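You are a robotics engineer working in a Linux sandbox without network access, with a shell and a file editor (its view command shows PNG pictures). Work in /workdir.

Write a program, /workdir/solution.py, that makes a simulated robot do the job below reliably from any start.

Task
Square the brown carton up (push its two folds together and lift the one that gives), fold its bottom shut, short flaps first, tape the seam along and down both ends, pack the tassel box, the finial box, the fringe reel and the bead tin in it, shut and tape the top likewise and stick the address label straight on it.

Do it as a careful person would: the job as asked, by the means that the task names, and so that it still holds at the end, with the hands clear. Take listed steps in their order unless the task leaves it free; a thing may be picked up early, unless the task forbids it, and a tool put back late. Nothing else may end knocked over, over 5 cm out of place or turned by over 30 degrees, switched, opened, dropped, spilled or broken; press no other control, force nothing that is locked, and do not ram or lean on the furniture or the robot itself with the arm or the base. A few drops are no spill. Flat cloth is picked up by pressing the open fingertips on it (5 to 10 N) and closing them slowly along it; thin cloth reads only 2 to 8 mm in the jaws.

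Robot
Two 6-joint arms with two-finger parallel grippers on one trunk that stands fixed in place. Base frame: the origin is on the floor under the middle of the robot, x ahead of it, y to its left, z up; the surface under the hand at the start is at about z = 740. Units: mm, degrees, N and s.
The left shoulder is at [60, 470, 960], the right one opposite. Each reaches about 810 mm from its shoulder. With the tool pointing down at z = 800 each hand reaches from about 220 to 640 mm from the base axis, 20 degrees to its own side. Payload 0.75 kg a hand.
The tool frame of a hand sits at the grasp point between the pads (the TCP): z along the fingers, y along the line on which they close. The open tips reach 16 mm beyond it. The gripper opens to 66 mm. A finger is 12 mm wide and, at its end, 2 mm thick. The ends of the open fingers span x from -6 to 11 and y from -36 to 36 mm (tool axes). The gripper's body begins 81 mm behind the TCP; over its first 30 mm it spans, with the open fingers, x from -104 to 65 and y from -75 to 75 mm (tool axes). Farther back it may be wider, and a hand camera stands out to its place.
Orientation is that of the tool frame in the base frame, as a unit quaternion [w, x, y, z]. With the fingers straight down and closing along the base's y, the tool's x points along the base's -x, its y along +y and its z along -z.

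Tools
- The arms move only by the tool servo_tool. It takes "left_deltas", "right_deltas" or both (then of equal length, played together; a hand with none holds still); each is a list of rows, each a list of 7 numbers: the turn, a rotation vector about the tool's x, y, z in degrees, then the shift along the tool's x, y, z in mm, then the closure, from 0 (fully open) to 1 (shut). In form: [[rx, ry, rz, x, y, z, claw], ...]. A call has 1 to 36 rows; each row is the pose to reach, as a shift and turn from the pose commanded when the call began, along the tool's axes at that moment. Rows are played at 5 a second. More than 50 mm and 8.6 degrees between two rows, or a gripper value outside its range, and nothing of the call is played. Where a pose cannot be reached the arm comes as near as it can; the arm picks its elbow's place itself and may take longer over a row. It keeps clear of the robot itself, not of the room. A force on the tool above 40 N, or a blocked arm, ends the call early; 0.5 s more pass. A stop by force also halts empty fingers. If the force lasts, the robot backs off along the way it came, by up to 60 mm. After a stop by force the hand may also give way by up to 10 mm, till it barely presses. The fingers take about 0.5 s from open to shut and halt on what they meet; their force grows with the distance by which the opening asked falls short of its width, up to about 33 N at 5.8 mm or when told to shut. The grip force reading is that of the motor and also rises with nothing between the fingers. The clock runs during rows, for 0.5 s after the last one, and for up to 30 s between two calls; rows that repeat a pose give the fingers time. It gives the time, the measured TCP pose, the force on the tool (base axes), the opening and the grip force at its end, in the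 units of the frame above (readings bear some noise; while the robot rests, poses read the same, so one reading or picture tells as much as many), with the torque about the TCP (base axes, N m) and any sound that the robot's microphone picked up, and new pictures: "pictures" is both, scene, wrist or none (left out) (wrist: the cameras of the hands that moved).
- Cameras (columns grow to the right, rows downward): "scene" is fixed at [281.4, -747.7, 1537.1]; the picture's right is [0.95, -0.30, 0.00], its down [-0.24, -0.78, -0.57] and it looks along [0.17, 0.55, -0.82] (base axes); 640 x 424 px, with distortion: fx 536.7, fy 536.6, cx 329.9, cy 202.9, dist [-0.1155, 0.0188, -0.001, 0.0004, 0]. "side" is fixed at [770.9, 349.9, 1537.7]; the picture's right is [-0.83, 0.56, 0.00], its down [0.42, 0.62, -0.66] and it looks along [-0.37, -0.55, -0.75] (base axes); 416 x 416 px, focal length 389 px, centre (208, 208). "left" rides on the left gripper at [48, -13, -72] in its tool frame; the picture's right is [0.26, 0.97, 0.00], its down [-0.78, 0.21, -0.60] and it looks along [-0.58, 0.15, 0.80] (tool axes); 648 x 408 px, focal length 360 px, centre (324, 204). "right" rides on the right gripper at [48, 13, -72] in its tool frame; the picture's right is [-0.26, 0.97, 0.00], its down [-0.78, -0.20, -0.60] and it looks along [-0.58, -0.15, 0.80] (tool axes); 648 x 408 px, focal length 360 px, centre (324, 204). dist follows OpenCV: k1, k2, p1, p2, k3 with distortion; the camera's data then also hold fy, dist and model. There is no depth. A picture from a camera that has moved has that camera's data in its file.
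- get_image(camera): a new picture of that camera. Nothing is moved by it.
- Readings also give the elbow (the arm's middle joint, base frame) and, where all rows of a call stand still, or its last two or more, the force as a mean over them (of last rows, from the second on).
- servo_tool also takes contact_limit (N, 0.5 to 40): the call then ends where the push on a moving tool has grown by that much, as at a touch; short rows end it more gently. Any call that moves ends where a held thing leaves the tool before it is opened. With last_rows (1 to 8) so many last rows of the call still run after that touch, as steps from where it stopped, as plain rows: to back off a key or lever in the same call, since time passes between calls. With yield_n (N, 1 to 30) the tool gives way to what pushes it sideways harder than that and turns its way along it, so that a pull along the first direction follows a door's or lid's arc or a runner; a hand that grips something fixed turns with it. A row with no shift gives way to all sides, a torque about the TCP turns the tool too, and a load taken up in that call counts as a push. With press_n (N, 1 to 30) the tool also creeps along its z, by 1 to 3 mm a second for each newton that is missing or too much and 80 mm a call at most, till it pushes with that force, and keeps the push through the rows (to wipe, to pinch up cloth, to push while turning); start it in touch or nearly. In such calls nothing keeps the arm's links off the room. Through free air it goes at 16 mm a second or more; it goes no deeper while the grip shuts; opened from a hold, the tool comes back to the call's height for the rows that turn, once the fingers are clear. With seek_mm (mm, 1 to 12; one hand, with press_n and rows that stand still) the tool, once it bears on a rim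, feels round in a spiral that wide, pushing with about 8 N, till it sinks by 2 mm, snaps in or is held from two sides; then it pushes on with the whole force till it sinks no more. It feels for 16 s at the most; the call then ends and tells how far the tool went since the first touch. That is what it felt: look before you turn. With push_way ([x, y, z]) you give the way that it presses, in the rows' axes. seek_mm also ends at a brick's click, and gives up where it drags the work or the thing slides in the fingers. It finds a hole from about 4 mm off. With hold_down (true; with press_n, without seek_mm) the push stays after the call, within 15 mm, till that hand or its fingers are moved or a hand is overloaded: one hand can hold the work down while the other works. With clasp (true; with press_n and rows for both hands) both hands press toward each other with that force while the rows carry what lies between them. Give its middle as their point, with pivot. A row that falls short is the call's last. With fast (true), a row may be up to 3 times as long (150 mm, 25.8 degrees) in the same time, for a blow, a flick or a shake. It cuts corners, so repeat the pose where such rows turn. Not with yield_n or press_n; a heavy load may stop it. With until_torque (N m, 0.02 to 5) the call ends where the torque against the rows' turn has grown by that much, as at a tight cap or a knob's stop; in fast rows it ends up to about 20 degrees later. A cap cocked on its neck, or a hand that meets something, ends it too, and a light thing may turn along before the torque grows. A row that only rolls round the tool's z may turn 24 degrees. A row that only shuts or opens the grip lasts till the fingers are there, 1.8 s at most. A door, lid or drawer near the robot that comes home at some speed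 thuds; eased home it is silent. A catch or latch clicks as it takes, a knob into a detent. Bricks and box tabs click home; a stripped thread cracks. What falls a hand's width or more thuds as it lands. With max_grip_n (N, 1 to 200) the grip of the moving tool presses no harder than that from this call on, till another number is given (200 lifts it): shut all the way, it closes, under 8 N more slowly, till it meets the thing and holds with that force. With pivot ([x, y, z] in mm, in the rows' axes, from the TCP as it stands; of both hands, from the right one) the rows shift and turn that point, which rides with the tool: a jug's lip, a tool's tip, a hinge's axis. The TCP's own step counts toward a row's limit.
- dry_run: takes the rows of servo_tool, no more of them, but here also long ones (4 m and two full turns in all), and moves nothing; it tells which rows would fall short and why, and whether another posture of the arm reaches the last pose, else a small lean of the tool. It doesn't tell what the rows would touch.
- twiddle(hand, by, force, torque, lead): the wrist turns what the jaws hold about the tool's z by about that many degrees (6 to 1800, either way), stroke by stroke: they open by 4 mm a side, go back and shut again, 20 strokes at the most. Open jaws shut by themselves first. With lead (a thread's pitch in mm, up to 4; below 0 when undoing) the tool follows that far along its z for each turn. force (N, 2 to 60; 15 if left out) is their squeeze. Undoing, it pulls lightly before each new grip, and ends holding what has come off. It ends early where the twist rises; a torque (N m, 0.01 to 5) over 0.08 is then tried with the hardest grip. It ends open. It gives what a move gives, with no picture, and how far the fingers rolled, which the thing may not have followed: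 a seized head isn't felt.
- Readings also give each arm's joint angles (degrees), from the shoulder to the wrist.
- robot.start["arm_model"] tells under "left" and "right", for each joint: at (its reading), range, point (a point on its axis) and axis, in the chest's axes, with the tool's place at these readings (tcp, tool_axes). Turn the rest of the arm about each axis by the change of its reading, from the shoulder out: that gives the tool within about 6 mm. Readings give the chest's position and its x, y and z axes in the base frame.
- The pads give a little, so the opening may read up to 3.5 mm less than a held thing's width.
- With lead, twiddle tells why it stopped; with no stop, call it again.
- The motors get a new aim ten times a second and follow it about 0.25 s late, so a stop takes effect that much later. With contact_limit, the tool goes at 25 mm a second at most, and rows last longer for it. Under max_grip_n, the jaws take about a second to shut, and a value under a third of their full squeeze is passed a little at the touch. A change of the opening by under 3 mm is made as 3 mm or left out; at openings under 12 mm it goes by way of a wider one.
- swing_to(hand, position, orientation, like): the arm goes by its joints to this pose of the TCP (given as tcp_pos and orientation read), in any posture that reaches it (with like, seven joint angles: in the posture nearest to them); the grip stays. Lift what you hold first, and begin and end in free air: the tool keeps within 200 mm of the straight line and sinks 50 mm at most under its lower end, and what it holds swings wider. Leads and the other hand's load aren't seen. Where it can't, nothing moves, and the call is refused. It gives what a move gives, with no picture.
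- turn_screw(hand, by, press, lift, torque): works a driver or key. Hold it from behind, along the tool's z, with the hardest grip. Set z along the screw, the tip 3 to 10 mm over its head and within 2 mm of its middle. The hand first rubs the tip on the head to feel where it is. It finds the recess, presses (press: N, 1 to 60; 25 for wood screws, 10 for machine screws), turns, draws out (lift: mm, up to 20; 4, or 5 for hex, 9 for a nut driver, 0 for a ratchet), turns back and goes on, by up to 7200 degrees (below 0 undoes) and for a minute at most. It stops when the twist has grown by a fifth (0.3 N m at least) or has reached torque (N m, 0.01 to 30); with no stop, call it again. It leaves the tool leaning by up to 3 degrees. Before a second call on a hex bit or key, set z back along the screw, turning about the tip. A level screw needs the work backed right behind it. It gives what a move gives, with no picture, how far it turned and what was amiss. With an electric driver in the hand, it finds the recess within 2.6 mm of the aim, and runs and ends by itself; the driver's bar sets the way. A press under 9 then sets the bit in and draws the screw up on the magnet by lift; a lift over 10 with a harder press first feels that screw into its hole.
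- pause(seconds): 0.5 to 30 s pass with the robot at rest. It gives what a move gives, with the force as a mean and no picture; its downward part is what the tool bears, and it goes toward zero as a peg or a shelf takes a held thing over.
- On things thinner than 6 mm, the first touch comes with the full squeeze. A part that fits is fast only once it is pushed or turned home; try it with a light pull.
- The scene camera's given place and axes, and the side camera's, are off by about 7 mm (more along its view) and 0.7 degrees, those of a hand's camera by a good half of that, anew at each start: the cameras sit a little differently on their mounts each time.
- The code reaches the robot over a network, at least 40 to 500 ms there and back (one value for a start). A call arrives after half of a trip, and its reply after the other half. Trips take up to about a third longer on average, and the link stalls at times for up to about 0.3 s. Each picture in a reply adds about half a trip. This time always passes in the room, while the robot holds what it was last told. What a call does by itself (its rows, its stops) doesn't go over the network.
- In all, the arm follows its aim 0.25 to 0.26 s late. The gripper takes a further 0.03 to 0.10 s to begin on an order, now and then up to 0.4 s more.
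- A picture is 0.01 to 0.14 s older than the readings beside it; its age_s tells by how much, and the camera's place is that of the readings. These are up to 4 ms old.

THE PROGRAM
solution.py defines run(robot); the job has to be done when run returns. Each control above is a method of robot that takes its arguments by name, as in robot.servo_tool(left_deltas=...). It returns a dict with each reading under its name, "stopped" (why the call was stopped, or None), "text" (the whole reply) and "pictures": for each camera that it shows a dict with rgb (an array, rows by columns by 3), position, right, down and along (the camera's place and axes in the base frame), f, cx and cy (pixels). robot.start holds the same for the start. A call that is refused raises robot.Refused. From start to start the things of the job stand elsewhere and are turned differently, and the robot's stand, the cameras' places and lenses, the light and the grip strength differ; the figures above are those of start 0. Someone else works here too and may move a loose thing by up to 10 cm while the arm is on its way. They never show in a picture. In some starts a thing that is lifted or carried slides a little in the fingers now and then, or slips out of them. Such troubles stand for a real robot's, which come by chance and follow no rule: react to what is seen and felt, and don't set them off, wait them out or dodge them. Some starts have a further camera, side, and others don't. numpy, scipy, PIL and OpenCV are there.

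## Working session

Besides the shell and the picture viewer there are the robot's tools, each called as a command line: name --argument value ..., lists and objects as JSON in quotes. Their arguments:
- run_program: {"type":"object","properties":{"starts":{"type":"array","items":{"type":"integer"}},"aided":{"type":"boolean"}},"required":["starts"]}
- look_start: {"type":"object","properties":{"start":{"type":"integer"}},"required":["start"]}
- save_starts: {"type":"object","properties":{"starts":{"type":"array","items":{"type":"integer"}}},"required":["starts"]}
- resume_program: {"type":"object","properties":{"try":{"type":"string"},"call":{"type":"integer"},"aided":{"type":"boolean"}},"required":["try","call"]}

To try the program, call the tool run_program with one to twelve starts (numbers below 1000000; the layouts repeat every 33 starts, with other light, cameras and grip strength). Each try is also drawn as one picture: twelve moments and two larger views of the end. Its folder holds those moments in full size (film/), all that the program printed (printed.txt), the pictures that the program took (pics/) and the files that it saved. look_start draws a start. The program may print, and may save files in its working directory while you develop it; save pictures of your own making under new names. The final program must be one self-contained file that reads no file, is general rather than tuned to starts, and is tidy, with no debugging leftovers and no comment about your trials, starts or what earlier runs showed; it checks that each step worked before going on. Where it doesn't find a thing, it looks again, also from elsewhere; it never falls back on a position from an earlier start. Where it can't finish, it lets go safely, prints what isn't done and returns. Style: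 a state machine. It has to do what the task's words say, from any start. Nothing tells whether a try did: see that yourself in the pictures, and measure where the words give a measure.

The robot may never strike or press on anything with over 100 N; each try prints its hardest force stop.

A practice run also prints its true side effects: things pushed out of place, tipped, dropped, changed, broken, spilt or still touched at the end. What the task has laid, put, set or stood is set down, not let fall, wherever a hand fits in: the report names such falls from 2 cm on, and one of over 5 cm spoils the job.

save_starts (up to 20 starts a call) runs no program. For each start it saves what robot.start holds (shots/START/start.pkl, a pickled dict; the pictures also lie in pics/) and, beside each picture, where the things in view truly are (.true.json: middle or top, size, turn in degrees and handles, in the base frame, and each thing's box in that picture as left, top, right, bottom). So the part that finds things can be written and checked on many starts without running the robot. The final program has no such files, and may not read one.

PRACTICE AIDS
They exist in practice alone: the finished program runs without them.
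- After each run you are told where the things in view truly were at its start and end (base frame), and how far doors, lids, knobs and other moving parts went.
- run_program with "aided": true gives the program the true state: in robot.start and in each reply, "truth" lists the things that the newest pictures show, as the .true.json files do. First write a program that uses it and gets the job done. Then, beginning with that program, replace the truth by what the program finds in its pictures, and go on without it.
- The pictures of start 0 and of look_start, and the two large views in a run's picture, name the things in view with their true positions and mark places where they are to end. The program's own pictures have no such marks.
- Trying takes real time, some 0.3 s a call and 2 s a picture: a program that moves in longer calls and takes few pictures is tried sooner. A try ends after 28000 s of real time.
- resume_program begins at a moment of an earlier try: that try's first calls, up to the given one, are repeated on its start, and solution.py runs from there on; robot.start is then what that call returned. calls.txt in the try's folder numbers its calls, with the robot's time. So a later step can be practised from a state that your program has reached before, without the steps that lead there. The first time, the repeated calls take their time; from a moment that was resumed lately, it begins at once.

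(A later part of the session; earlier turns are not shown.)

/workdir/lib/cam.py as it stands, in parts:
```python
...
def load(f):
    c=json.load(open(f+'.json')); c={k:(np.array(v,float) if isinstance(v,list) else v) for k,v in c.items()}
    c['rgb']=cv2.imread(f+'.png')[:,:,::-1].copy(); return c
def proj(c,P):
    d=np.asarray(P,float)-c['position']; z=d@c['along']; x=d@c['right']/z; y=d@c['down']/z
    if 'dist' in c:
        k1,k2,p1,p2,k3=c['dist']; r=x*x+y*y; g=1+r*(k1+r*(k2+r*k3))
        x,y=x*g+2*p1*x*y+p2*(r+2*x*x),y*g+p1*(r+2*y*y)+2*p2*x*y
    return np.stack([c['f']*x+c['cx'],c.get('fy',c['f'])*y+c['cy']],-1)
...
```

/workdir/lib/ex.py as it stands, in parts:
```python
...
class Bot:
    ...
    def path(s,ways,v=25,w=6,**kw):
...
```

run_program --starts '[18,1]' --aided true

```text
start 18: the program ran to its end; ended at 128 s after 96 calls; force stops 0; side effects: none; picture: runs/006_start18/film.png
truly, at the start (base frame, mm): brown carton middle [435.0, -115.0, 742.0], turned -90.0 degrees; tassel box middle [305.0, 103.0, 755.0], turned 164.0 degrees; brown carton inside top [390.0, -115.0, 828.0], turned -90.0 degrees; finial box middle [437.0, 223.0, 757.0], turned -154.0 degrees; fringe reel middle [431.0, 52.0, 759.0], turned 13.0 degrees; bead tin middle [343.0, 252.0, 757.0], turned -142.0 degrees; address label middle [540.0, 130.0, 815.0], turned -90.0 degrees; brown carton front bottom flap middle [341.0, -115.0, 742.0], turned to 0.0 degrees (shut 90.0, open 0.0); brown carton left wall middle [435.0, -80.0, 749.0], turned to 2.0 degrees (shut 90.0, open 0.0); brown carton left bottom flap middle [345.0, -80.0, 749.0], turned to 0.0 degrees (shut 90.0, open 0.0); brown carton back wall middle [435.0, -285.0,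 752.0], turned to 178.0 degrees (shut 90.0, open 0.0); brown carton back bottom flap middle [341.0, -285.0, 752.0], turned to 0.0 degrees (shut 90.0, open 0.0); brown carton left top flap middle [525.0, -80.0, 749.0], turned to 0.0 degrees (shut 90.0, open 0.0); brown carton front top flap middle [529.0, -115.0, 742.0], turned to 0.0 degrees (shut 90.0, open 0.0); brown carton back top flap middle [529.0, -285.0, 752.0], turned to 0.0 degrees (shut 90.0, open 0.0); label feeder middle [566.0, 130.0, 777.0], turned -90.0 degrees
truly, at the end (base frame, mm): brown carton middle [435.0, -115.0, 742.0], turned -90.0 degrees; tassel box middle [305.0, 103.0, 755.0], turned 164.0 degrees; brown carton inside top [390.0, -115.0, 828.0], turned -90.0 degrees; finial box middle [437.0, 223.0, 757.0], turned -154.0 degrees; fringe reel middle [431.0, 52.0, 759.0], turned 13.0 degrees; bead tin middle [343.0, 252.0, 757.0], turned -142.0 degrees; address label middle [540.0, 130.0, 815.0], turned -90.0 degrees; red tape gun middle [459.0, -533.0, 769.0], turned 5.0 degrees; brown carton right bottom flap middle [345.0, -320.0, 745.0], turned to -0.0 degrees (shut 90.0, open 0.0); brown carton back bottom flap middle [341.0, -285.0, 752.0], turned to 0.0 degrees (shut 90.0, open 0.0); brown carton right wall middle [435.0, -320.0, 745.0], turned to 2.0 degrees (shut 90.0, open 0.0); brown carton back wall middle [435.0, -285.0, 752.0], turned to 178.0 degrees (shut 90.0, open 0.0); brown carton right top flap middle [525.0, -320.0, 745.0], turned to -0.0 degrees (shut 90.0, open 0.0); brown carton back top flap middle [529.0, -285.0, 752.0], turned to 0.0 degrees (shut 90.0, open 0.0)
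truly, parts that move: brown carton front bottom flap turns from 90 (shut) to 0 (open) degrees: 0 at the start, 0 to 0 on the way, 0 at the end; brown carton left wall turns from 90 (shut) to 0 (open) degrees: 2 at the start, 2 to 2 on the way, 2 at the end; brown carton left bottom flap turns from 90 (shut) to 0 (open) degrees: 0 at the start, 0 to 0 on the way, 0 at the end; brown carton back wall turns from 90 (shut) to 0 (open) degrees: 178 at the start, 178 to 178 on the way, 178 at the end; brown carton back bottom flap turns from 90 (shut) to 0 (open) degrees: 0 at the start, 0 to 0 on the way, 0 at the end; brown carton left top flap turns from 90 (shut) to 0 (open) degrees: 0 at the start, 0 to 0 on the way, 0 at the end; brown carton front top flap turns from 90 (shut) to 0 (open) degrees: 0 at the start, 0 to 0 on the way, 0 at the end; brown carton back top flap turns from 90 (shut) to 0 (open) degrees: 0 at the start, 0 to 0 on the way, 0 at the end

start 1: the program ran to its end; ended at 130 s after 96 calls; force stops 0; side effects: none; picture: runs/006_start1/film.png
truly, at the start (base frame, mm): brown carton middle [485.0, -115.0, 742.0], turned -90.0 degrees; tassel box middle [329.0, 63.0, 755.0], turned 105.0 degrees; brown carton inside top [440.0, -115.0, 828.0], turned -90.0 degrees; finial box middle [423.0, 146.0, 757.0], turned -171.0 degrees; fringe reel middle [537.0, 74.0, 759.0], turned 151.0 degrees; bead tin middle [382.0, 258.0, 757.0], turned -120.0 degrees; address label middle [531.0, 193.0, 815.0], turned -78.0 degrees; brown carton left bottom flap middle [395.0, -80.0, 749.0], turned to 0.0 degrees (shut 90.0, open 0.0); brown carton front bottom flap middle [391.0, -115.0, 742.0], turned to 0.0 degrees (shut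 90.0, open 0.0); brown carton back bottom flap middle [391.0, -285.0, 752.0], turned to 0.0 degrees (shut 90.0, open 0.0); brown carton left wall middle [485.0, -80.0, 749.0], turned to 2.0 degrees (shut 90.0, open 0.0); brown carton right bottom flap middle [395.0, -320.0, 745.0], turned to -0.0 degrees (shut 90.0, open 0.0); brown carton back wall middle [485.0, -285.0, 752.0], turned to 178.0 degrees (shut 90.0, open 0.0); brown carton right wall middle [485.0, -320.0, 745.0], turned to 2.0 degrees (shut 90.0, open 0.0); brown carton left top flap middle [575.0, -80.0, 749.0], turned to 0.0 degrees (shut 90.0, open 0.0); brown carton front top flap middle [579.0, -115.0, 742.0], turned to 0.0 degrees (shut 90.0, open 0.0)
truly, at the end (base frame, mm): brown carton middle [485.0, -115.0, 742.0], turned -90.0 degrees; tassel box middle [329.0, 63.0, 755.0], turned 105.0 degrees; brown carton inside top [440.0, -115.0, 828.0], turned -90.0 degrees; finial box middle [423.0, 146.0, 757.0], turned -171.0 degrees; fringe reel middle [537.0, 74.0, 759.0], turned 151.0 degrees; bead tin middle [382.0, 258.0, 757.0], turned -120.0 degrees; address label middle [531.0, 193.0, 815.0], turned -78.0 degrees; brown carton right bottom flap middle [395.0, -320.0, 745.0], turned to -0.0 degrees (shut 90.0, open 0.0); brown carton back bottom flap middle [391.0, -285.0, 752.0], turned to 0.0 degrees (shut 90.0, open 0.0); red tape gun middle [562.0, -473.0, 769.0], turned 4.0 degrees; brown carton right wall middle [485.0, -320.0, 745.0], turned to 2.0 degrees (shut 90.0, open 0.0); brown carton back wall middle [485.0, -285.0, 752.0], turned to 178.0 degrees (shut 90.0, open 0.0); brown carton right top flap middle [575.0, -320.0, 745.0], turned to -0.0 degrees (shut 90.0, open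 0.0); pale spindle middle [510.0, 854.0, 791.0], turned -90.0 degrees; brown carton back top flap middle [579.0, -285.0, 752.0], turned to 0.0 degrees (shut 90.0, open 0.0); bulb block middle [405.0, 880.0, 751.0], turned -90.0 degrees
truly, parts that move: brown carton left bottom flap turns from 90 (shut) to 0 (open) degrees: 0 at the start, 0 to 0 on the way, 0 at the end; brown carton front bottom flap turns from 90 (shut) to 0 (open) degrees: 0 at the start, 0 to 0 on the way, 0 at the end; brown carton back bottom flap turns from 90 (shut) to 0 (open) degrees: 0 at the start, 0 to 0 on the way, 0 at the end; brown carton left wall turns from 90 (shut) to 0 (open) degrees: 2 at the start, 2 to 2 on the way, 2 at the end; brown carton right bottom flap turns from 90 (shut) to 0 (open) degrees: -0 at the start, -0 to -0 on the way, -0 at the end; brown carton back wall turns from 90 (shut) to 0 (open) degrees: 178 at the start, 178 to 178 on the way, 178 at the end; brown carton right wall turns from 90 (shut) to 0 (open) degrees: 2 at the start, 2 to 2 on the way, 2 at the end; brown carton left top flap turns from 90 (shut) to 0 (open) degrees: 0 at the start, 0 to 0 on the way, 0 at the end
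```

```bash
cd /workdir; cat > /tmp/ov.py <<'E'
import sys; sys.path.insert(0,'lib')
from cam import *; from kin import *; import pickle
log,pics,T=pickle.load(open('runs/006_start18/cal.pkl','rb'))
c0=V(435,-115,0)
out=[]
O=[(-132,120,745),(132,120,745),(132,-50,752),(136,-50,752),(136,-290,753),(-136,-290,753),(-136,-50,752),(-132,-50,752)]
for h,j,p,R,cmd,c,F,M in log[::4]:
    im=c['rgb'].copy()
    q=proj(c,np.array(O)+c0); cv2.polylines(im,[q.astype(np.int32)],True,(255,0,0)); cv2.putText(im,h+str(j.round()),(3,400),0,.5,(255,255,0)); out.append(im)
out+= [0*im]*(-len(out)%3)
cv2.imwrite('v/a.png',np.vstack([np.hstack(out[i:i+3]) for i in range(0,len(out),3)])[:,:,::-1])
E
python3 /tmp/ov.py
```

```text
(no output)
```

View /workdir/v/a.png

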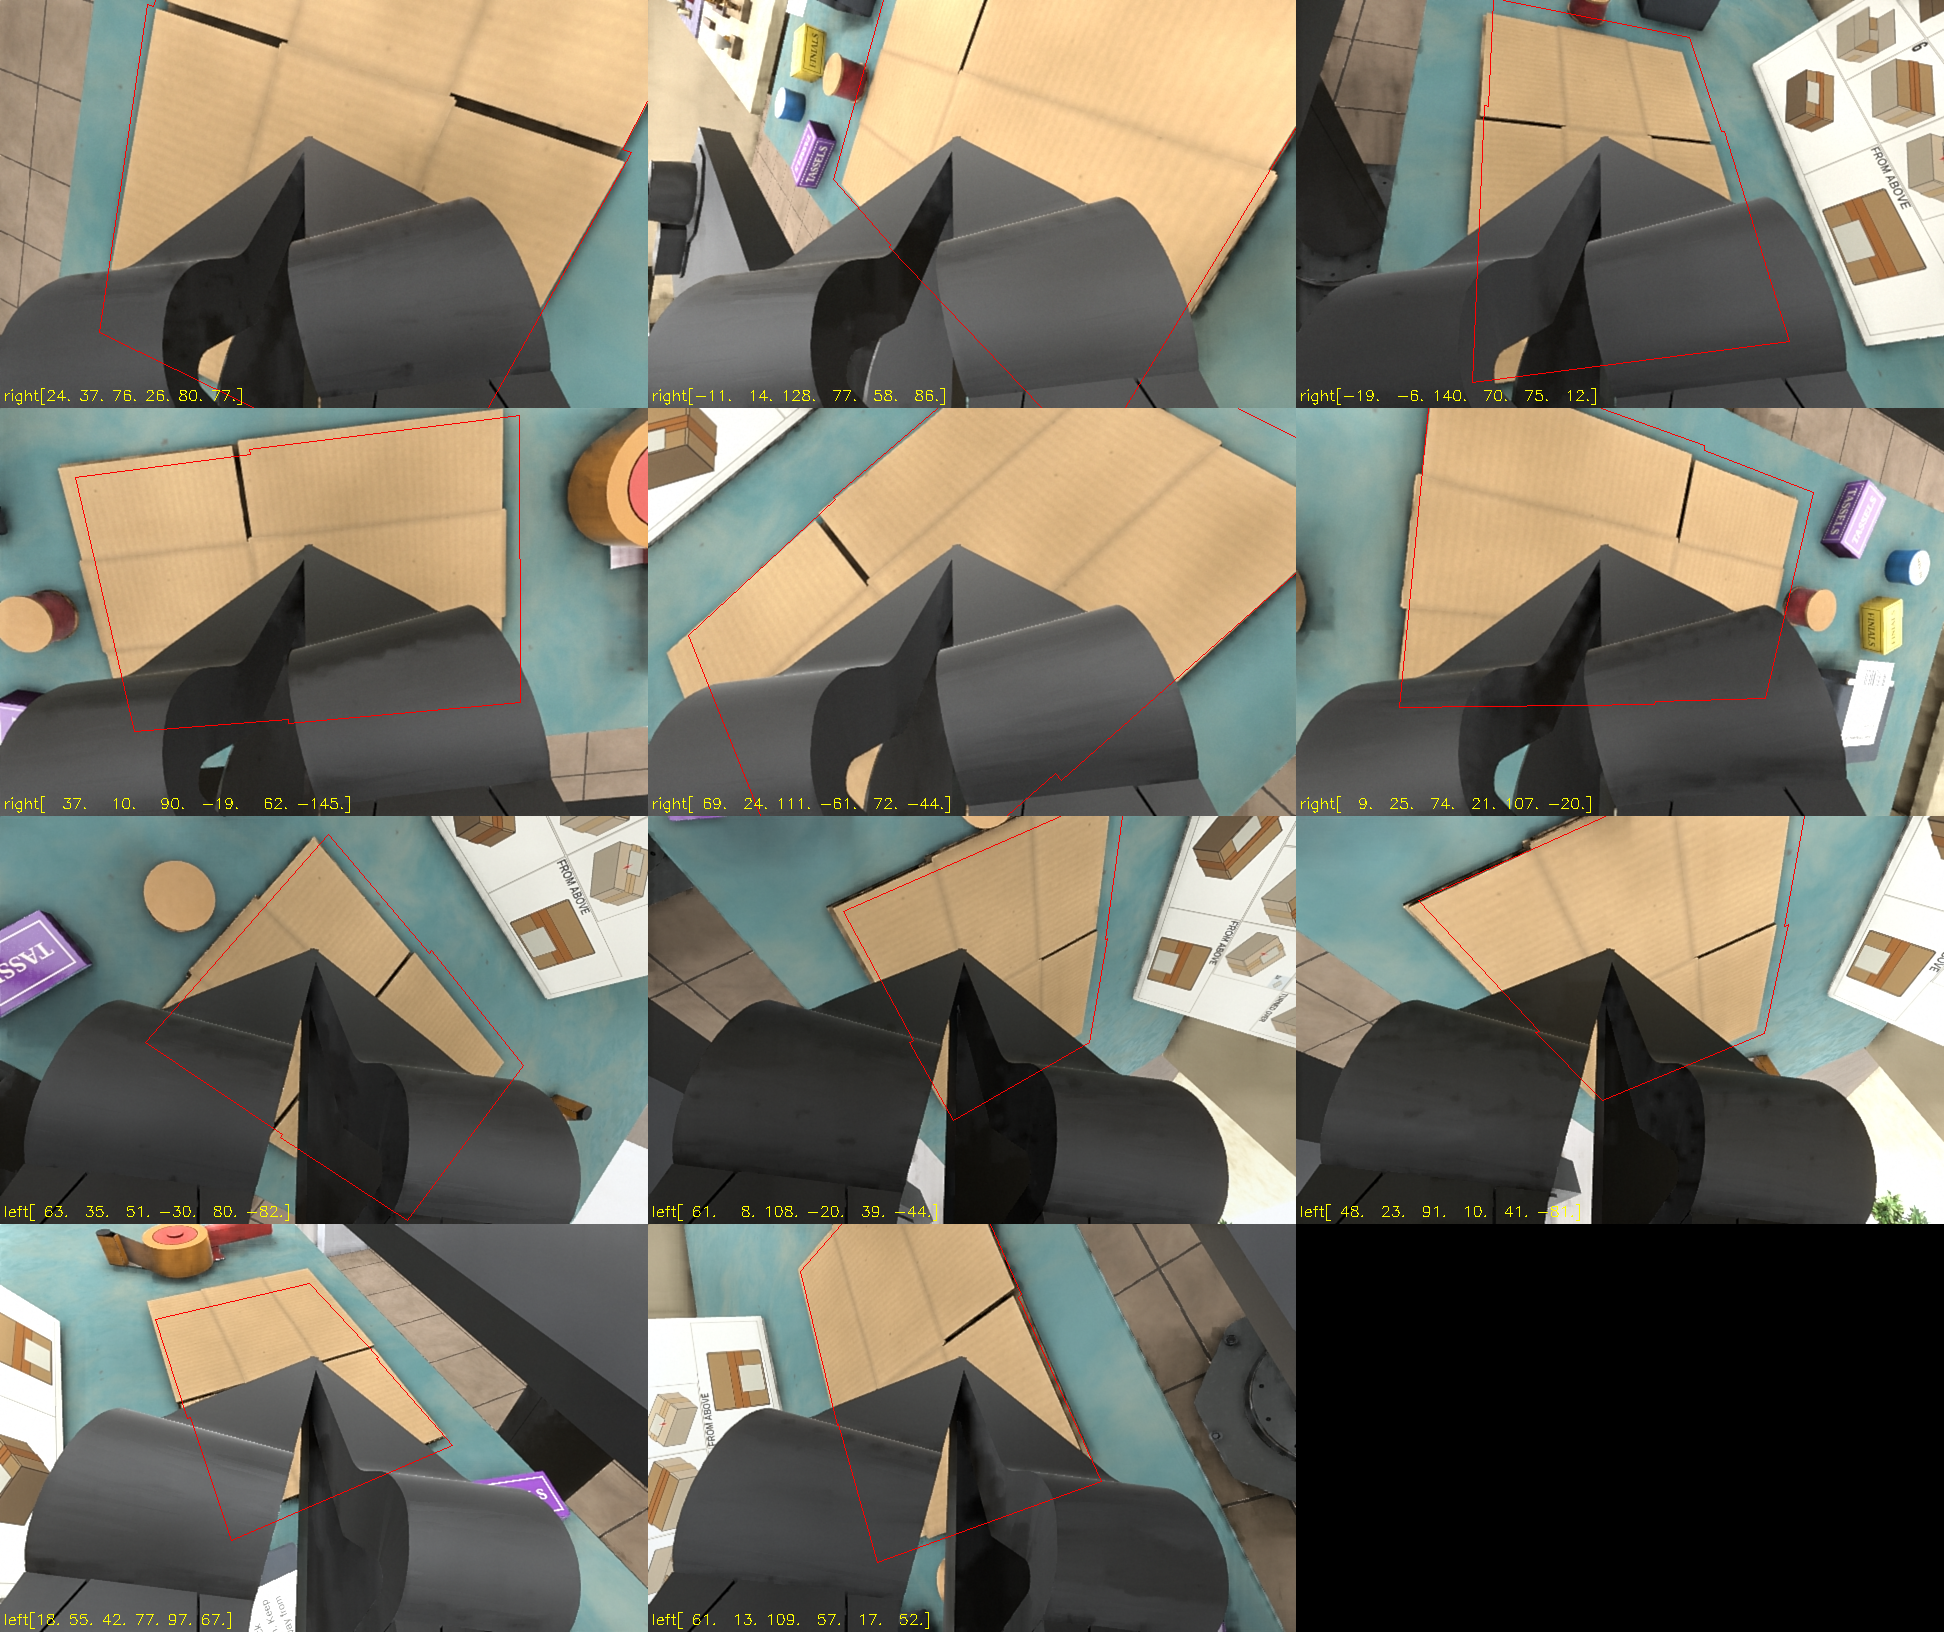

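```bash
cd /workdir; cat > lib/cal0.py <<'E'
import sys; sys.path.insert(0,'/workdir/lib')
from cam import *; from kin import *; import pickle
from scipy.optimize import least_squares
from scipy.ndimage import map_coordinates
def zt(Y): return np.where(Y>-50,747.5+(120-Y)*5.5/170,753.5)
def model(g):
    a,b,yl,yr,s,ys=g
    L=[] # p0,p1,outward,kind
    for sx in (-1,1):
        L+=[((sx*a,yl-s-4),(sx*a,ys+8),(sx,0),0),((sx*b,ys-8),(sx*b,yr+s+4),(sx,0),0),
            ((sx*54,yl-s),(sx*(a-4),yl-s),(0,1),0),((sx*56,yr+s),(sx*(b-4),yr+s),(0,-1),0),((sx*56,ys),(sx*(a-4),ys),(0,1),1)]
    L+=[((-44,yl),(44,yl),(0,1),0),((-46,yr),(46,yr),(0,-1),0)]
    P=[];N=[];K=[]
    for k,(p0,p1,n,kind) in enumerate(L):
        m=[16,22,8,8,8,16,22,8,8,8,8,8][k]
        for t in np.linspace(0,1,m):
            p=V(*p0)*(1-t)+V(*p1)*t; P.append([*p,zt(p[1])]); N.append([*n,0]); K.append(kind)
    return np.array(P,float),np.array(N,float),np.array(K)
def search(c,P,N,K,S,mask):
    q=proj(c,P); t=proj(c,P+np.cross(N,[0,0,1]))-q; t/=np.linalg.norm(t,axis=1)[:,None]
    n=np.c_[t[:,1],-t[:,0]]; n*=np.sign(np.sum(n*(proj(c,P+N)-q),1))[:,None]
    s=np.arange(-S-2,S+2.1,.5); im=c['rgb'].astype(np.float32); f=cv2.GaussianBlur(im[...,0]*1.3-im[...,2],(0,0),.7)
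    X=q[:,None]+s[None,:,None]*n[:,None]
    pr=sum(map_coordinates(f,[X[...,1]+k*t[:,1:]-.5,X[...,0]+k*t[:,:1]-.5],order=1,mode='nearest') for k in(-2,0,2))/3
    bad=map_coordinates(mask.astype(float),[X[...,1],X[...,0]],order=0,cval=1).max(1)>0
    g=pr[:,:-2]-pr[:,2:]; out=np.zeros(len(P)); ok=~bad&((P-c['position'])@c['along']>50)
    for i in np.where(ok)[0]:
        if K[i]:
            k=np.argmin(pr[i,2:-2])+2; th=(pr[i,k]+np.percentile(pr[i],85))/2
            w=np.clip(th-pr[i],0,None)*(abs(s-s[k])<7); ok[i]=th-pr[i,k]>15; out[i]=(w@s)/max(w.sum(),1e-6)
        else:
            gi=g[i]; pk=np.where((gi[1:-1]>=gi[2:])&(gi[1:-1]>gi[:-2])&(gi[1:-1]>max(10,.45*gi.max())))[0]+1
            if not len(pk): ok[i]=False; continue
            k=pk[0]; out[i]=s[k+1]+.25*(gi[k-1]-gi[k+1])/(gi[k-1]-2*gi[k]+gi[k+1])
    return ok,q+out[:,None]*n,n
def camat(c,p,R,p2,R2):
    D=R2@R.T; d=dict(c); d['position']=p2+D@(c['position']-p)
    for k in('right','down','along'): d[k]=D@c[k]
    return d
E
cat > /tmp/c1.py <<'E'
import sys; sys.path.insert(0,'/workdir/lib')
from cal0 import *
np.set_printoptions(precision=1,suppress=True,linewidth=200)
data={}
for run,c0 in (('006_start18',V(435,-115,0)),('006_start1',V(485,-115,0))):
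  log,pics,T=pickle.load(open(f'runs/{run}/cal.pkl','rb'))
  P,N,K=model((132,136,120,-290,3,-50)); P=P+c0
  for hh in('right','left'):
    L=[l for l in log if l[0]==hh]
    ch=np.array([np.abs(l[5]['rgb'][...,0].astype(int)-l[5]['rgb'][...,2]) for l in L]); mask=cv2.dilate((np.percentile(ch,75,axis=0)<16).astype(np.uint8),np.ones((5,5)))
    for h,j,p,R,cmd,c,F,M in L:
        x=np.zeros(6); cm=lambda x:camat(c,p,R,p+x[:3],R@rv(x[3:]))
        for S in(28,20,12,6,4,4):
            ok,q,n=search(cm(x),P,N,K,S,mask)
            f=lambda x:np.r_[np.sum((proj(cm(x),P[ok])-q[ok])*n[ok],1),x[:3]/15,x[3:]/6]
            r=least_squares(f,x,loss='cauchy',f_scale=max(S/6,.7)); x=r.x
        sd=np.sqrt(np.diag(np.linalg.inv(r.jac.T@r.jac)))*.6
        print(h[0],j.round().astype(int),ok.sum(),round(np.median(abs(r.fun[:-6])),2),'dp',x[:3],'dr',x[3:],'sd',sd[:3].max().round(1))
        data.setdefault((run,h),[]).append((j,p,R,c,ok,q,n,F,M,x,c0))
pickle.dump(data,open('/tmp/c1.pkl','wb'))
E
python3 /tmp/c1.py
```

```text
r [24 37 76 26 80 77] 42 0.11 dp [ 4.2 -0.9  4.4] dr [ 1.5  1.  -0.6] sd 5.5
r [48 47 51  6 96 94] 33 0.11 dp [ 5.8 -3.7  3.1] dr [ 2.   0.9 -0.8] sd 3.6
r [ 48  45  44  -1  99 114] 49 0.1 dp [ 5.1 -4.   1.1] dr [ 2.1 -0.3 -0.9] sd 1.1
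r [ 30  24  93  29  44 134] 46 0.14 dp [ 4.1 -4.8  0.8] dr [ 1.5 -0.8 -0.1] sd 1.2
r [-11  14 128  77  58  86] 39 0.2 dp [-5.7 -0.4  5. ] dr [ 0.4  2.1 -0.1] sd 2.8
r [-31  38  86  61 109  37] 105 0.27 dp [5.6 1.  7.4] dr [ 0.   1.7 -1.2] sd 0.9
r [-37   4 110  45 116  -7] 72 0.23 dp [ 1.   5.8 -5.8] dr [-2.4  1.1 -1.6] sd 2.9
r [-40  -1 149  60  91 -16] 73 0.1 dp [9.4 0.3 7.9] dr [-1.6  1.2 -0.7] sd 1.5
r [-19  -6 140  70  75  12] 89 0.13 dp [6.4 1.1 6.6] dr [-0.8  1.6 -0.5] sd 0.9
r [ 14   6 142  96  50   8] 83 0.16 dp [ 8.3 -1.   8.1] dr [-0.3  1.3 -0.1] sd 0.5
r [-20   6 105  27 100 -61] 76 0.26 dp [-4.7  1.4  8.6] dr [-1.1 -1.3 -1.4] sd 2.6
r [-13  36  73  23 105 -85] 64 0.11 dp [4.6 1.6 5.4] dr [-2.4 -0.9 -0.5] sd 1.6
r [  37   10   90  -19   62 -145] 77 0.19 dp [ 1.2 -8.6 -0.2] dr [-0.3 -2.  -0.6] sd 1.0
r [ 76  60  50 -66 114 -96] 68 0.08 dp [ 3.6 -9.2  4.1] dr [-1.7 -1.2 -1.6] sd 1.4
r [ 69  19 102 -62  68 -78] 82 0.2 dp [  4.7 -14.8   2.6] dr [-1.5 -0.7 -0.8] sd 1.1
r [ 76   2 127 -67  66 -72] 91 0.1 dp [  6.4 -13.6   3.6] dr [-1.9 -0.6 -0.8] sd 0.7
r [ 69  24 111 -61  72 -44] 56 0.13 dp [  4.5 -13.7   4.7] dr [-1.7  0.1 -0.9] sd 0.5
r [ 52 -17 142 -38  43 -16] 30 0.03 dp [ 1.7 -0.  -1.6] dr [-1.1  1.2 -0.3] sd 9.0
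r [ 14 -28 133  -5  54 -84] 56 0.06 dp [-0.9 -2.4 -1.8] dr [-1.9 -0.8 -0.3] sd 3.4
r [-19 -32 121  13  91 -85] 72 0.1 dp [ 0.2  2.2 -1.5] dr [-1.7 -1.4 -0.8] sd 1.8
r [  9  25  74  21 107 -20] 65 0.12 dp [-2.  -1.5  6.2] dr [-1.4  0.3 -1. ] sd 1.8
r [ 46  12 109  11  49  67] 51 0.16 dp [ 2.  -4.2  1.2] dr [ 1.1  1.1 -0.3] sd 1.1
l [ 23  40  70  38  88 -67] 27 0.1 dp [ 1.4  2.  -3.5] dr [-2.2  1.3 -1. ] sd 6.1
l [ 27  31  50  18  97 -75] 50 0.14 dp [ 0.3 -1.7 -4.9] dr [-2.1  1.  -1.3] sd 4.1
l [ 63  35  51 -30  80 -82] 69 0.15 dp [-1.7 -8.5  5.7] dr [-1.7  1.7 -0.7] sd 3.5
l [ 63  28  67 -30  62 -88] 71 0.09 dp [-1.8 -8.8  6.9] dr [-1.3  1.3 -0.1] sd 2.3
l [ 64  22  90 -44  41 -86] 73 0.1 dp [ -4.1 -10.1   5.4] dr [-1.5  0.6  0.3] sd 0.9
l [ 67   5 108 -49  45 -60] 74 0.09 dp [ 0.1 -9.8  9.3] dr [-1.4 -0.5  0.1] sd 2.3
l [ 61   8 108 -20  39 -44] 68 0.07 dp [-1.7 -6.4  1.4] dr [-2.3  0.1  0.6] sd 1.7
l [ 60  -7 111 -10  55 -28] 55 0.17 dp [ 3.6 -2.1  2.8] dr [-1.9 -0.5  0.1] sd 2.3
l [ 70 -12 126 -40  45 -19] 59 0.06 dp [ 0.  -5.7  5.2] dr [-1.7 -0.9  0.4] sd 1.7
l [ 75  22  74 -41  78 -65] 73 0.11 dp [ 1.5 -8.5  7.7] dr [-1.8  0.5 -0.5] sd 4.5
l [ 48  23  91  10  41 -81] 67 0.1 dp [ 2.5 -2.8  1.4] dr [-1.6  0.7  0.4] sd 1.0
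l [ 55  50  47   7  71 -10] 62 0.1 dp [2.6 1.8 0.9] dr [-1.8 -0.6 -0.5] sd 0.5
l [55 46 46 24 75 31] 76 0.12 dp [-1.2  2.1 -1.9] dr [-1.3 -1.7 -0.7] sd 0.6
l [ 24  62  21  58 106  18] 58 0.13 dp [ 1.8 -0.5 -5.1] dr [-1.9 -1.1 -1.6] sd 3.1
l [18 55 42 77 97 67] 94 0.07 dp [-7.2 -3.  -6. ] dr [-0.1 -2.1 -1.5] sd 1.0
l [33 29 93 79 62 33] 77 0.11 dp [-6.8  1.1 -6.1] dr [-1.3 -1.8 -0.6] sd 1.0
l [ 16  22 115  83  79 -11] 89 0.08 dp [-8.6  0.6 -8.4] dr [-2.3 -0.7 -1.1] sd 1.3
l [ 11  25 134 102  84 -20] 95 0.09 dp [-13.2  -2.8  -6.7] dr [-2.5 -0.5 -1.3] sd 1.1
l [ 61  13 109  57  17  52] 57 0.08 dp [-6.7  0.6 -2.4] dr [ 0.1 -1.2  0.5] sd 1.0
l [32 34 95 92 48 77] 65 0.17 dp [-9.9 -1.4 -2.2] dr [ 0.6 -1.9 -0.2] sd 1.1
l [ 19   0 123  94  33 103] 85 0.08 dp [-8.6 -4.6 -0.9] dr [ 1.  -0.9  0.1] sd 1.8
l [57 22 75 25 52 82] 62 0.09 dp [-3.1  1.1 -0.2] dr [ 0.3 -1.2 -0.4] sd 1.1
r [49 45 54 -1 91 90] 43 0.07 dp [ 1.2  6.  -3.2] dr [-1.1 -3.7 -0.6] sd 0.6
r [ 30  22  97  32  32 124] 51 0.22 dp [-3.6 10.4 -3.3] dr [-1.6 -1.1 -3.4] sd 1.6
r [ 48   9 113   2  40  75] 50 0.11 dp [ 0.3  7.9 -2.5] dr [-1.3 -2.1 -3.3] sd 1.3
r [-27  44  69  54 117   6] 140 0.05 dp [ -379.9 -4501.6  -509.6] dr [-32.    9.7  -5.8] sd 115.1
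r [  9  23  76  21 100 -19] 62 0.25 dp [-2.2  2.3 -7.2] dr [ 4.4 -0.1  0. ] sd 1.3
r [-22   7 105  31  98 -58] 71 0.06 dp [-8.7  0.3 -8.1] dr [ 3.8  2.4 -0.4] sd 2.3
r [-14  31  80  25  95 -90] 55 0.12 dp [-13.5   1.5 -12. ] dr [ 2.6  2.8 -0.8] sd 2.1
r [ -17   -4  104   18   75 -120] 52 0.07 dp [-4.9  0.3 -6.4] dr [-0.1  3.5 -1.8] sd 2.7
r [-21 -31 120  16  90 -82] 67 0.49 dp [  34.6 -121.2   -5.9] dr [-12.9  -8.4  -1. ] sd 3.8
r [ 15 -32 136 -12  46 -80] 51 0.1 dp [ 0.7  5.7 -1.3] dr [ 2.9  2.  -2.8] sd 5.3
r [  38    8   95  -27   54 -138] 78 0.13 dp [-0.6 10.2  4.8] dr [-0.6  3.  -2.4] sd 1.2
r [ 76  57  56 -71 109 -93] 79 0.13 dp [-8.6 12.9  7.6] dr [2.4 3.5 1.8] sd 1.4
r [ 43  46  38 -26 109 -94] 50 0.08 dp [3.  7.1 0.1] dr [1.1 3.2 0.3] sd 8.8
r [ 68  20 103 -70  68 -72] 71 0.11 dp [-3.3 18.4  7.6] dr [ 3.4  2.3 -1.1] sd 1.9
r [ 76   4 128 -75  68 -65] 94 0.13 dp [-5.  21.3  5.4] dr [ 3.6  2.3 -1. ] sd 0.9
r [ 69  25 114 -72  73 -39] 47 0.21 dp [-1711.7    -1.1     1.7] dr [ 0.9 30.1 11.2] sd 861.3
r [ 53 -16 143 -45  44  -4] 31 0.09 dp [ 2.4 -0.   1.6] dr [ 3.1 -2.1 -2.7] sd 9.2
r [-38   2 112  47 113  -8] 72 0.07 dp [ -6.4   6.3 -14.5] dr [ 4.4 -0.3  1. ] sd 2.1
r [-42  -2 152  65  90 -17] 83 0.09 dp [-10.9   8.8 -10.5] dr [ 5.   0.2 -0.2] sd 1.3
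r [-19  -8 145  80  70  10] 79 0.09 dp [ -8.5   8.7 -11.1] dr [ 4.1 -1.5 -1.5] sd 1.0
r [ 14   6 142 100  49  -5] 48 0.05 dp [-11.2   9.3  -9.1] dr [ 3.3 -0.3 -2.7] sd 1.2
r [ -9  12 132  91  51  77] 39 0.12 dp [-12.3  11.5 -10. ] dr [ 0.  -3.  -2.8] sd 3.0
l [ 23  37  74  38  80 -66] 43 0.16 dp [ 4.  -8.6  1.1] dr [-0.3 -4.1 -2.3] sd 7.7
l [ 28  27  57  15  88 -76] 54 0.22 dp [-1.  -6.1 -3.1] dr [-1.  -3.6 -2.5] sd 2.9
l [ 26  10  98  26  62 -78] 54 0.2 dp [ 5.4 -9.2  2.7] dr [-1.  -2.9 -3.6] sd 2.3
l [ 50  23  93   1  36 -68] 52 0.14 dp [ 0.7 -5.9 -1.2] dr [-1.3 -1.1 -4.7] sd 2.8
l [ 62  10 107 -31  39 -32] 61 0.12 dp [ 2.1 -3.5 -2.3] dr [ 0.6 -1.  -4.8] sd 1.8
l [ 62  -7 112 -19  54 -22] 46 0.15 dp [ 0.1 -8.3 -4. ] dr [ 0.9 -0.9 -4.2] sd 6.9
l [ 62 -11 121 -21  47 -14] 41 0.15 dp [ 2.3 -5.4 -1.8] dr [ 1.2 -0.8 -4.4] sd 7.5
l [ 68   5 109 -60  47 -50] 63 0.08 dp [ 6.6 -0.8 -2. ] dr [ 1.6 -2.2 -4.8] sd 7.1
l [ 66  22  91 -57  44 -74] 67 0.15 dp [ 0.7  0.  -5.2] dr [ 0.4 -1.6 -4.8] sd 2.3
l [ 65  31  62 -40  70 -81] 69 0.14 dp [-2.4 -2.4 -6.5] dr [ 0.2 -2.3 -3.7] sd 1.7
l [ 76  24  74 -47  78 -61] 72 0.1 dp [-0.6 -0.7 -8.8] dr [ 1.  -2.4 -3.3] sd 2.3
l [54 45 59 11 59  5] 52 0.11 dp [ 5.2 -2.5  2.3] dr [ 1.9 -0.7 -4. ] sd 1.0
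l [55 42 51 19 69 33] 70 0.09 dp [ 4.7 -0.7  3.5] dr [ 2.2  0.6 -3.4] sd 0.8
l [24 54 35 54 97 12] 61 0.14 dp [5.9 0.3 7.4] dr [ 2.6 -0.5 -1.1] sd 2.1
l [18 53 44 76 93 62] 60 0.05 dp [3.7 3.  4.4] dr [ 2.2  2.5 -1.1] sd 2.1
l [30 38 92 97 50 57] 76 0.1 dp [9.  3.8 2.7] dr [ 2.1  2.6 -3.5] sd 0.7
l [34 28 93 78 58 27] 70 0.12 dp [12.2  0.7  2.7] dr [ 2.8  0.8 -3.2] sd 1.1
l [ 15  20 119  88  75 -13] 84 0.12 dp [15.5  0.9  1.3] dr [ 3.1 -1.3 -2.1] sd 1.7
l [ 31 -20 146 101  46   0] 77 0.1 dp [13.5 -1.9 -2.5] dr [ 2.9 -0.6 -3.5] sd 2.6
l [ 61  12 103  33  23  59] 50 0.08 dp [10.3  1.  -0.9] dr [ 1.2  0.5 -5.1] sd 3.2
l [59 21 75 19 49 82] 52 0.17 dp [ 5.1  1.6 -2.5] dr [ 1.1  2.  -4.1] sd 3.5
l [ 20   0 124 106  30  91] 41 0.22 dp [ -4.7 -60.9  -3.7] dr [ 7.8  2.1 -0.2] sd 9.5
```

```bash
cd /workdir; cat > /tmp/c2.py <<'E'
import sys; sys.path.insert(0,'/workdir/lib')
from cal0 import *
np.set_printoptions(precision=2,suppress=True,linewidth=200)
data=pickle.load(open('/tmp/c1.pkl','rb'))
def torques(h,j):
    s=SG[h]; p,R,E,W=fk(h,j,True); A=rz(s*j[0]); B=A@ry(j[1]+j[2]); C=B@rz(s*j[3])
    ax=[V(0,0,s),A[:,1],A[:,1],s*B[:,2],C[:,1],s*R[:,2]]; pt=[SH[h],SH[h],E,W,W,W]
    ms=[(1,.8,SH[h]+.65*(E-SH[h])),(2,.32,E+.35*(W-E)),(3,.4,E+.85*(W-E)),(4,.11,W+R[:,2]*45),(5,.55,W+R@V(-12,0,105))]
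    return V(*[sum(m*9.81e-3*np.cross(c-pt[i],V(0,0,-1))@ax[i] for k,m,c in ms if k>=i) for i in range(6)])
G0=V(132,136,120,-290,3,-50)
def tcam(h,d,x,tq,mode):
    j,p,R,c=d[:4]
    dj=x[:6]+x[12:18]*tq+x[18:24]*np.tanh(tq/.05)+x[24:30]*j/100
    p0,R0=fk(h,j); p1,R1=fk(h,j+dj); pt=p+p1-p0; Rt=R1@R0.T@R
    c=camat(c,p,R,pt,Rt); c=camat(c,c['position'],Rt,c['position']+Rt@x[6:9],Rt@rv(x[9:12])); c['f']=c['f']*(1+x[30]/100); return c
for (run,h),D in data.items():
  good=[d for d in D if abs(d[9][:3]).max()<30]; TQ=[torques(h,d[0]) for d in D]
  ch=np.array([np.abs(l[3]['rgb'][...,0].astype(int)-l[3]['rgb'][...,2]) for l in D]); mask=cv2.dilate((np.percentile(ch,75,axis=0)<16).astype(np.uint8),np.ones((5,5)))
  P,N,K=model(G0); P=P+D[0][10]
  obs=[(d[4]&(abs(d[9][:3]).max()<30),d[5],d[6]) for d in D]
  x=np.zeros(31)
  for mode,sig in (('off',[3]*6+[4]*3+[.5]*3+[1e-3]*19),('off',[3]*6+[4]*3+[.5]*3+[1e-3]*19),('flex',[3]*6+[4]*3+[.5]*3+[1]*6+[1e-3]*13),('back',[3]*6+[4]*3+[.5]*3+[1]*12+[1e-3]*7),('all',[3]*6+[4]*3+[.5]*3+[1]*19)):
    sig=V(*sig)
    def f(x): return np.concatenate([np.sum((proj(tcam(h,d,x,tq,mode),P[o[0]])-o[1][o[0]])*o[2][o[0]],1) for d,tq,o in zip(D,TQ,obs)]+[x/sig])
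    r=least_squares(f,x,loss='soft_l1',f_scale=1.,x_scale=sig,max_nfev=15); x=r.x
    obs=[search(tcam(h,d,x,tq,mode),P,N,K,7,mask) for d,tq in zip(D,TQ)]
    e=r.fun[:-31]; print(run,h,mode,'med',np.median(abs(e)).round(2),'p90',np.percentile(abs(e),90).round(2),'off',x[:6],'cam',x[6:12],*([] if mode=='off' else ['flex',x[12:18]]),*([] if mode in('off','flex') else ['back',x[18:24]]),*([] if mode!='all' else ['gain',x[24:]]))
E
time python3 /tmp/c2.py
```

```text
006_start18 right off med 1.28 p90 2.88 off [-0.92 -0.7   0.38  0.99  1.43 28.63] cam [ -0.6  -23.41   3.52   0.26   0.05 -30.33]
006_start18 right off med 1.13 p90 2.54 off [-0.9  -0.37  0.39  0.99  1.51 39.52] cam [ -3.12 -32.19   3.25   0.28  -0.09 -41.21]
006_start18 right flex med 0.65 p90 1.93 off [-0.91  0.82  0.05  0.88  1.64 10.38] cam [  3.29  -6.89   1.28   0.45  -0.51 -11.98] flex [-0.   -0.12 -0.15 -1.33 -0.89  3.2 ]
006_start18 right back med 0.63 p90 1.77 off [-0.94  0.51  0.15  0.89  1.52  3.37] cam [ 2.13 -0.93  1.46  0.5  -0.46 -5.07] flex [-0.   -0.1  -0.14 -1.36 -1.6   0.04] back [-0.    0.06  0.02  0.03  0.19  0.23]
006_start18 right all med 0.55 p90 1.62 off [-0.72  1.31 -0.34  0.87  1.47  1.21] cam [ 3.39  0.62 -3.27  0.4  -0.33 -2.86] flex [-0.   -0.26  0.12 -1.38 -2.11  0.04] back [ 0.    0.13 -0.04  0.03  0.21  0.01] gain [-0.64  1.23 -0.17  0.22 -0.31 -0.13  1.03]
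006_start18 left off med 0.28 p90 0.96 off [ 0.6   0.01  0.15 -1.58 -1.1   1.59] cam [ 2.93  4.29 -1.52 -0.14 -0.33  0.09]
006_start18 left off med 0.28 p90 0.95 off [ 0.6   0.01  0.15 -1.58 -1.1   1.57] cam [ 2.89  4.33 -1.5  -0.13 -0.33  0.08]
006_start18 left flex med 0.27 p90 0.89 off [ 0.6  -0.16  0.16 -1.59 -1.14  1.54] cam [ 2.72  4.3  -1.41 -0.13 -0.31  0.04] flex [ 0.    0.02  0.02 -0.05  0.    0.11]
006_start18 left back med 0.27 p90 0.89 off [ 0.61 -0.14  0.13 -1.6  -1.14  1.54] cam [ 2.76  4.23 -1.33 -0.14 -0.33  0.03] flex [-0.    0.02  0.03 -0.11 -0.08  0.21] back [-0.   -0.02  0.01  0.02  0.03 -0.02]
006_start18 left all med 0.24 p90 0.72 off [ 0.65  0.06 -0.27 -1.59 -1.2   1.6 ] cam [ 4.12  3.97 -3.89 -0.11 -0.23  0.05] flex [-0.   -0.05  0.13 -0.3  -0.24  0.24] back [-0.    0.01 -0.03  0.07  0.09 -0.23] gain [-0.07  0.7   0.15 -0.06  0.08  0.14  0.99]
006_start1 right off med 0.79 p90 2.09 off [ 1.79  0.3  -0.53 -3.6  -1.    1.71] cam [ 3.26  2.07  2.17  0.19 -0.82 -0.6 ]
006_start1 right off med 0.67 p90 1.93 off [ 1.79  0.29 -0.55 -3.61 -0.99  1.54] cam [ 2.51  1.65  1.83  0.09 -0.68 -0.44]
006_start1 right flex med 0.45 p90 1.33 off [ 1.78 -0.67 -0.35 -3.54 -1.16  1.08] cam [ 1.04  0.63  3.35 -0.09 -0.41 -0.08] flex [0.   0.11 0.1  0.89 0.39 0.37]
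006_start1 right back med 0.45 p90 1.3 off [ 1.77 -0.51 -0.36 -3.54 -1.13  1.  ] cam [ 0.87  0.52  3.25 -0.11 -0.39 -0.02] flex [0.   0.1  0.1  0.77 0.61 0.25] back [ 0.   -0.06 -0.04  0.04 -0.07  0.01]
006_start1 right all med 0.4 p90 1.16 off [ 1.77  0.19 -0.21 -3.54 -1.16  1.  ] cam [ 0.78  0.54  3.45 -0.08 -0.41 -0.  ] flex [ 0.   -0.07  0.15  0.52  0.13  0.01] back [ 0.    0.02 -0.02  0.06  0.03  0.12] gain [-0.02  1.04 -0.33 -0.1  -0.04  0.14 -0.16]
006_start1 left off med 0.36 p90 1.2 off [-0.89  0.09 -0.47  3.02 -0.12  1.55] cam [-3.32  2.32  1.17 -0.33  0.   -0.05]
006_start1 left off med 0.37 p90 1.2 off [-0.89  0.1  -0.47  3.01 -0.12  1.56] cam [-3.21  2.32  1.25 -0.33 -0.02 -0.05]
006_start1 left flex med 0.34 p90 1.11 off [-0.89 -0.01 -0.5   3.02 -0.19  1.62] cam [-3.18  2.01  1.14 -0.37 -0.   -0.01] flex [ 0.    0.02  0.03 -0.09 -0.17 -2.37]
006_start1 left back med 0.32 p90 1.05 off [-0.88 -0.02 -0.42  3.03 -0.16  1.66] cam [-2.93  1.84  1.26 -0.39 -0.04  0.01] flex [-0.    0.02  0.01 -0.33 -0.09 -0.3 ] back [ 0.   -0.   -0.05  0.12 -0.   -0.12]
006_start1 left all med 0.29 p90 1.05 off [-0.66  0.6  -0.08  3.02 -0.14  1.71] cam [-2.84  1.77 -0.41 -0.35  0.08  0.03] flex [-0.   -0.06  0.03 -0.14 -0.17 -0.05] back [-0.    0.07 -0.01  0.06 -0.02 -0.19] gain [-0.4  -0.1  -0.57  0.06 -0.27  0.03  0.21]
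real	0m19.593s
user	0m31.066s
sys	0m1.019s
```

```bash
cd /workdir; cat > /tmp/c3.py <<'E'
exec(open('/tmp/c2.py').read().split('def tcam')[0])
def fk2(h,j,tl):
    s=SG[h]; A=rv([tl[0],tl[1],0])@rz(s*j[0]); U=A@rv([tl[2],0,0])@ry(j[1]); E=SH[h]+U@V(60,0,300); B=U@rv([tl[3],0,tl[4]])@ry(j[2]); W=E+B[:,2]*300
    R=B@rv([tl[5],0,0])@rz(s*j[3])@rv([tl[6],0,0])@ry(j[4])@rv([tl[7],0,0])@rz(s*j[5]); return W+R[:,2]*199.7,R
names=['off']*6+['cam']*6+['flex']*6+['back']*6+['gain']*6+['f']+['tilt']*8+['sin']*6+['cos']*6+['sin2']*6+['cos2']*6+['k1']+['base']*3
names=np.array(names)
def tcam(h,d,x,tq):
    j,p,R,c=d[:4]; g=lambda n:x[names==n]; a=np.radians(j)
    dj=x[:6]+g('flex')*tq+g('back')*np.tanh(tq/.05)+g('gain')*j/100+g('sin')*np.sin(a)+g('cos')*np.cos(a)+g('sin2')*np.sin(2*a)+g('cos2')*np.cos(2*a)
    p0,R0=fk(h,j); p1,R1=fk2(h,j+dj,g('tilt')); pt=p+p1-p0+g('base')*3; Rt=R1@R0.T@R
    c=camat(c,p,R,pt,Rt); c=camat(c,c['position'],Rt,c['position']+Rt@x[6:9],Rt@rv(x[9:12])); c['f']=c['f']*(1+x[30]/100); c['dist']=[g('k1')[0]/20,0,0,0,0]; return c
for (run,h),D in data.items():
  TQ=[torques(h,d[0]) for d in D]
  ch=np.array([np.abs(l[3]['rgb'][...,0].astype(int)-l[3]['rgb'][...,2]) for l in D]); mask=cv2.dilate((np.percentile(ch,75,axis=0)<16).astype(np.uint8),np.ones((5,5)))
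  P,N,K=model(G0); P=P+D[0][10]
  obs=[(d[4]&(abs(d[9][:3]).max()<30),d[5],d[6]) for d in D]
  X=np.zeros(len(names)); sig=np.ones(len(names)); sig[:6]=3; sig[6:9]=4; sig[9:12]=.5
  for k,extra in enumerate([[],[],['flex'],['back'],['gain'],['tilt'],['sin','cos'],['sin2','cos2'],['f','k1'],['base']]):
    use=np.isin(names,['off','cam']+extra); x=X.copy()
    def f(y):
        x[use]=y; e=np.concatenate([np.sum((proj(tcam(h,d,x,tq),P[o[0]])-o[1][o[0]])*o[2][o[0]],1) for d,tq,o in zip(D,TQ,obs)])
        return np.r_[e/(1+e*e)**.25*.4,y/sig[use]]
    r=least_squares(f,x[use],x_scale=sig[use],max_nfev=12); x[use]=r.x
    if k<2: X=x.copy(); obs=[search(tcam(h,d,x,tq),P,N,K,7,mask) for d,tq in zip(D,TQ)]
    if k: print(run,h,extra,round(r.cost,1),*[x[names==n] for n in extra or ['off','cam']])
E
time python3 /tmp/c3.py
```

```text
006_start18 right [] 161.5 [-0.92 -1.07  0.46  0.93  1.37 -1.52] [-2.48  0.98  3.87  0.08  0.21 -0.19]
006_start18 right ['flex'] 78.5 [ 0.   -0.12 -0.2  -1.25 -0.79  0.49]
006_start18 right ['back'] 129.5 [-0.   -0.05  0.02 -0.37 -0.19  0.68]
006_start18 right ['gain'] 89.9 [-0.39  0.44  0.98  0.71  0.45 -0.1 ]
006_start18 right ['tilt'] 67.4 [ 0.51 -0.94  0.06 -0.02  0.01  0.03 -0.06 -0.02]
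006_start18 right ['sin', 'cos'] 83.1 [-0.12  0.33 -0.17  0.4  -0.09 -0.03] [ 0.08  0.53 -0.56  0.14 -0.23  0.33]
006_start18 right ['sin2', 'cos2'] 92.3 [-0.1   0.12 -0.13  0.33  0.02  0.23] [ 0.01  0.34  0.15  0.   -0.08  0.27]
006_start18 right ['f', 'k1'] 160.9 [-0.14] [-0.15]
006_start18 right ['base'] 38.4 [ 2.71 -0.37  0.99]
006_start18 left [] 32.4 [ 0.6   0.07  0.12 -1.58 -1.09  1.41] [ 2.81  4.07 -1.56 -0.15 -0.32 -0.08]
006_start18 left ['flex'] 30.4 [ 0.    0.02  0.02 -0.03  0.01  0.13]
006_start18 left ['back'] 32.5 [-0.    0.01  0.01 -0.01  0.    0.01]
006_start18 left ['gain'] 30.0 [-0.11 -0.01 -0.12  0.03 -0.01 -0.01]
006_start18 left ['tilt'] 29.0 [-0.13 -0.22  0.07 -0.05  0.1  -0.04 -0.06  0.06]
006_start18 left ['sin', 'cos'] 29.4 [-0.19 -0.09  0.04  0.04 -0.12 -0.  ] [-0.14 -0.22  0.1   0.03 -0.02 -0.02]
006_start18 left ['sin2', 'cos2'] 29.8 [-0.06 -0.01  0.02  0.03 -0.02  0.01] [-0.01 -0.05 -0.   -0.    0.01 -0.01]
006_start18 left ['f', 'k1'] 30.5 [0.55] [-0.03]
006_start18 left ['base'] 29.3 [-0.71 -0.24  0.48]
006_start1 right [] 100.2 [ 1.78  0.94 -0.81 -3.6  -0.88  1.2 ] [ 2.59  3.14  0.69  0.3  -0.67 -0.05]
006_start1 right ['flex'] 48.6 [-0.    0.11  0.1   0.9   0.4   0.07]
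006_start1 right ['back'] 75.3 [-0.    0.05 -0.07  0.26  0.04 -0.23]
006_start1 right ['gain'] 50.6 [-0.1  -0.44 -0.83 -0.48 -0.26  0.17]
006_start1 right ['tilt'] 55.8 [-0.37  0.57 -0.12  0.14  0.07  0.06 -0.07  0.17]
006_start1 right ['sin', 'cos'] 44.3 [ 0.05 -0.21  0.33 -0.33 -0.14  0.18] [ 0.07 -0.56  0.35  0.    0.05 -0.01]
006_start1 right ['sin2', 'cos2'] 50.1 [-0.01 -0.01  0.09 -0.25 -0.04 -0.15] [ 0.07 -0.28 -0.12  0.01  0.07 -0.05]
006_start1 right ['f', 'k1'] 98.8 [0.73] [-0.17]
006_start1 right ['base'] 37.4 [-2.48  1.01 -0.38]
006_start1 left [] 37.5 [-0.88  0.13 -0.49  3.01 -0.11  1.55] [-3.18  2.27  1.23 -0.33 -0.03 -0.06]
006_start1 left ['flex'] 34.9 [ 0.    0.02  0.02 -0.09 -0.15 -0.57]
006_start1 left ['back'] 35.4 [ 0.    0.02 -0.05  0.02 -0.04 -0.18]
006_start1 left ['gain'] 32.3 [-0.37 -0.45 -0.44  0.01 -0.12 -0.  ]
006_start1 left ['tilt'] 31.9 [-0.49  0.23  0.05 -0.03  0.04 -0.07 -0.07  0.1 ]
006_start1 left ['sin', 'cos'] 30.1 [-0.33 -0.32 -0.02 -0.02 -0.02 -0.01] [ 0.08 -0.05  0.31 -0.12  0.15 -0.09]
006_start1 left ['sin2', 'cos2'] 29.9 [-0.06 -0.09  0.13 -0.02  0.04  0.03] [ 0.12  0.05 -0.01 -0.05  0.03 -0.07]
006_start1 left ['f', 'k1'] 36.2 [0.33] [-0.14]
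006_start1 left ['base'] 33.7 [-0.05  0.79  0.1 ]
real	0m38.148s
user	1m8.654s
sys	0m0.729s
```

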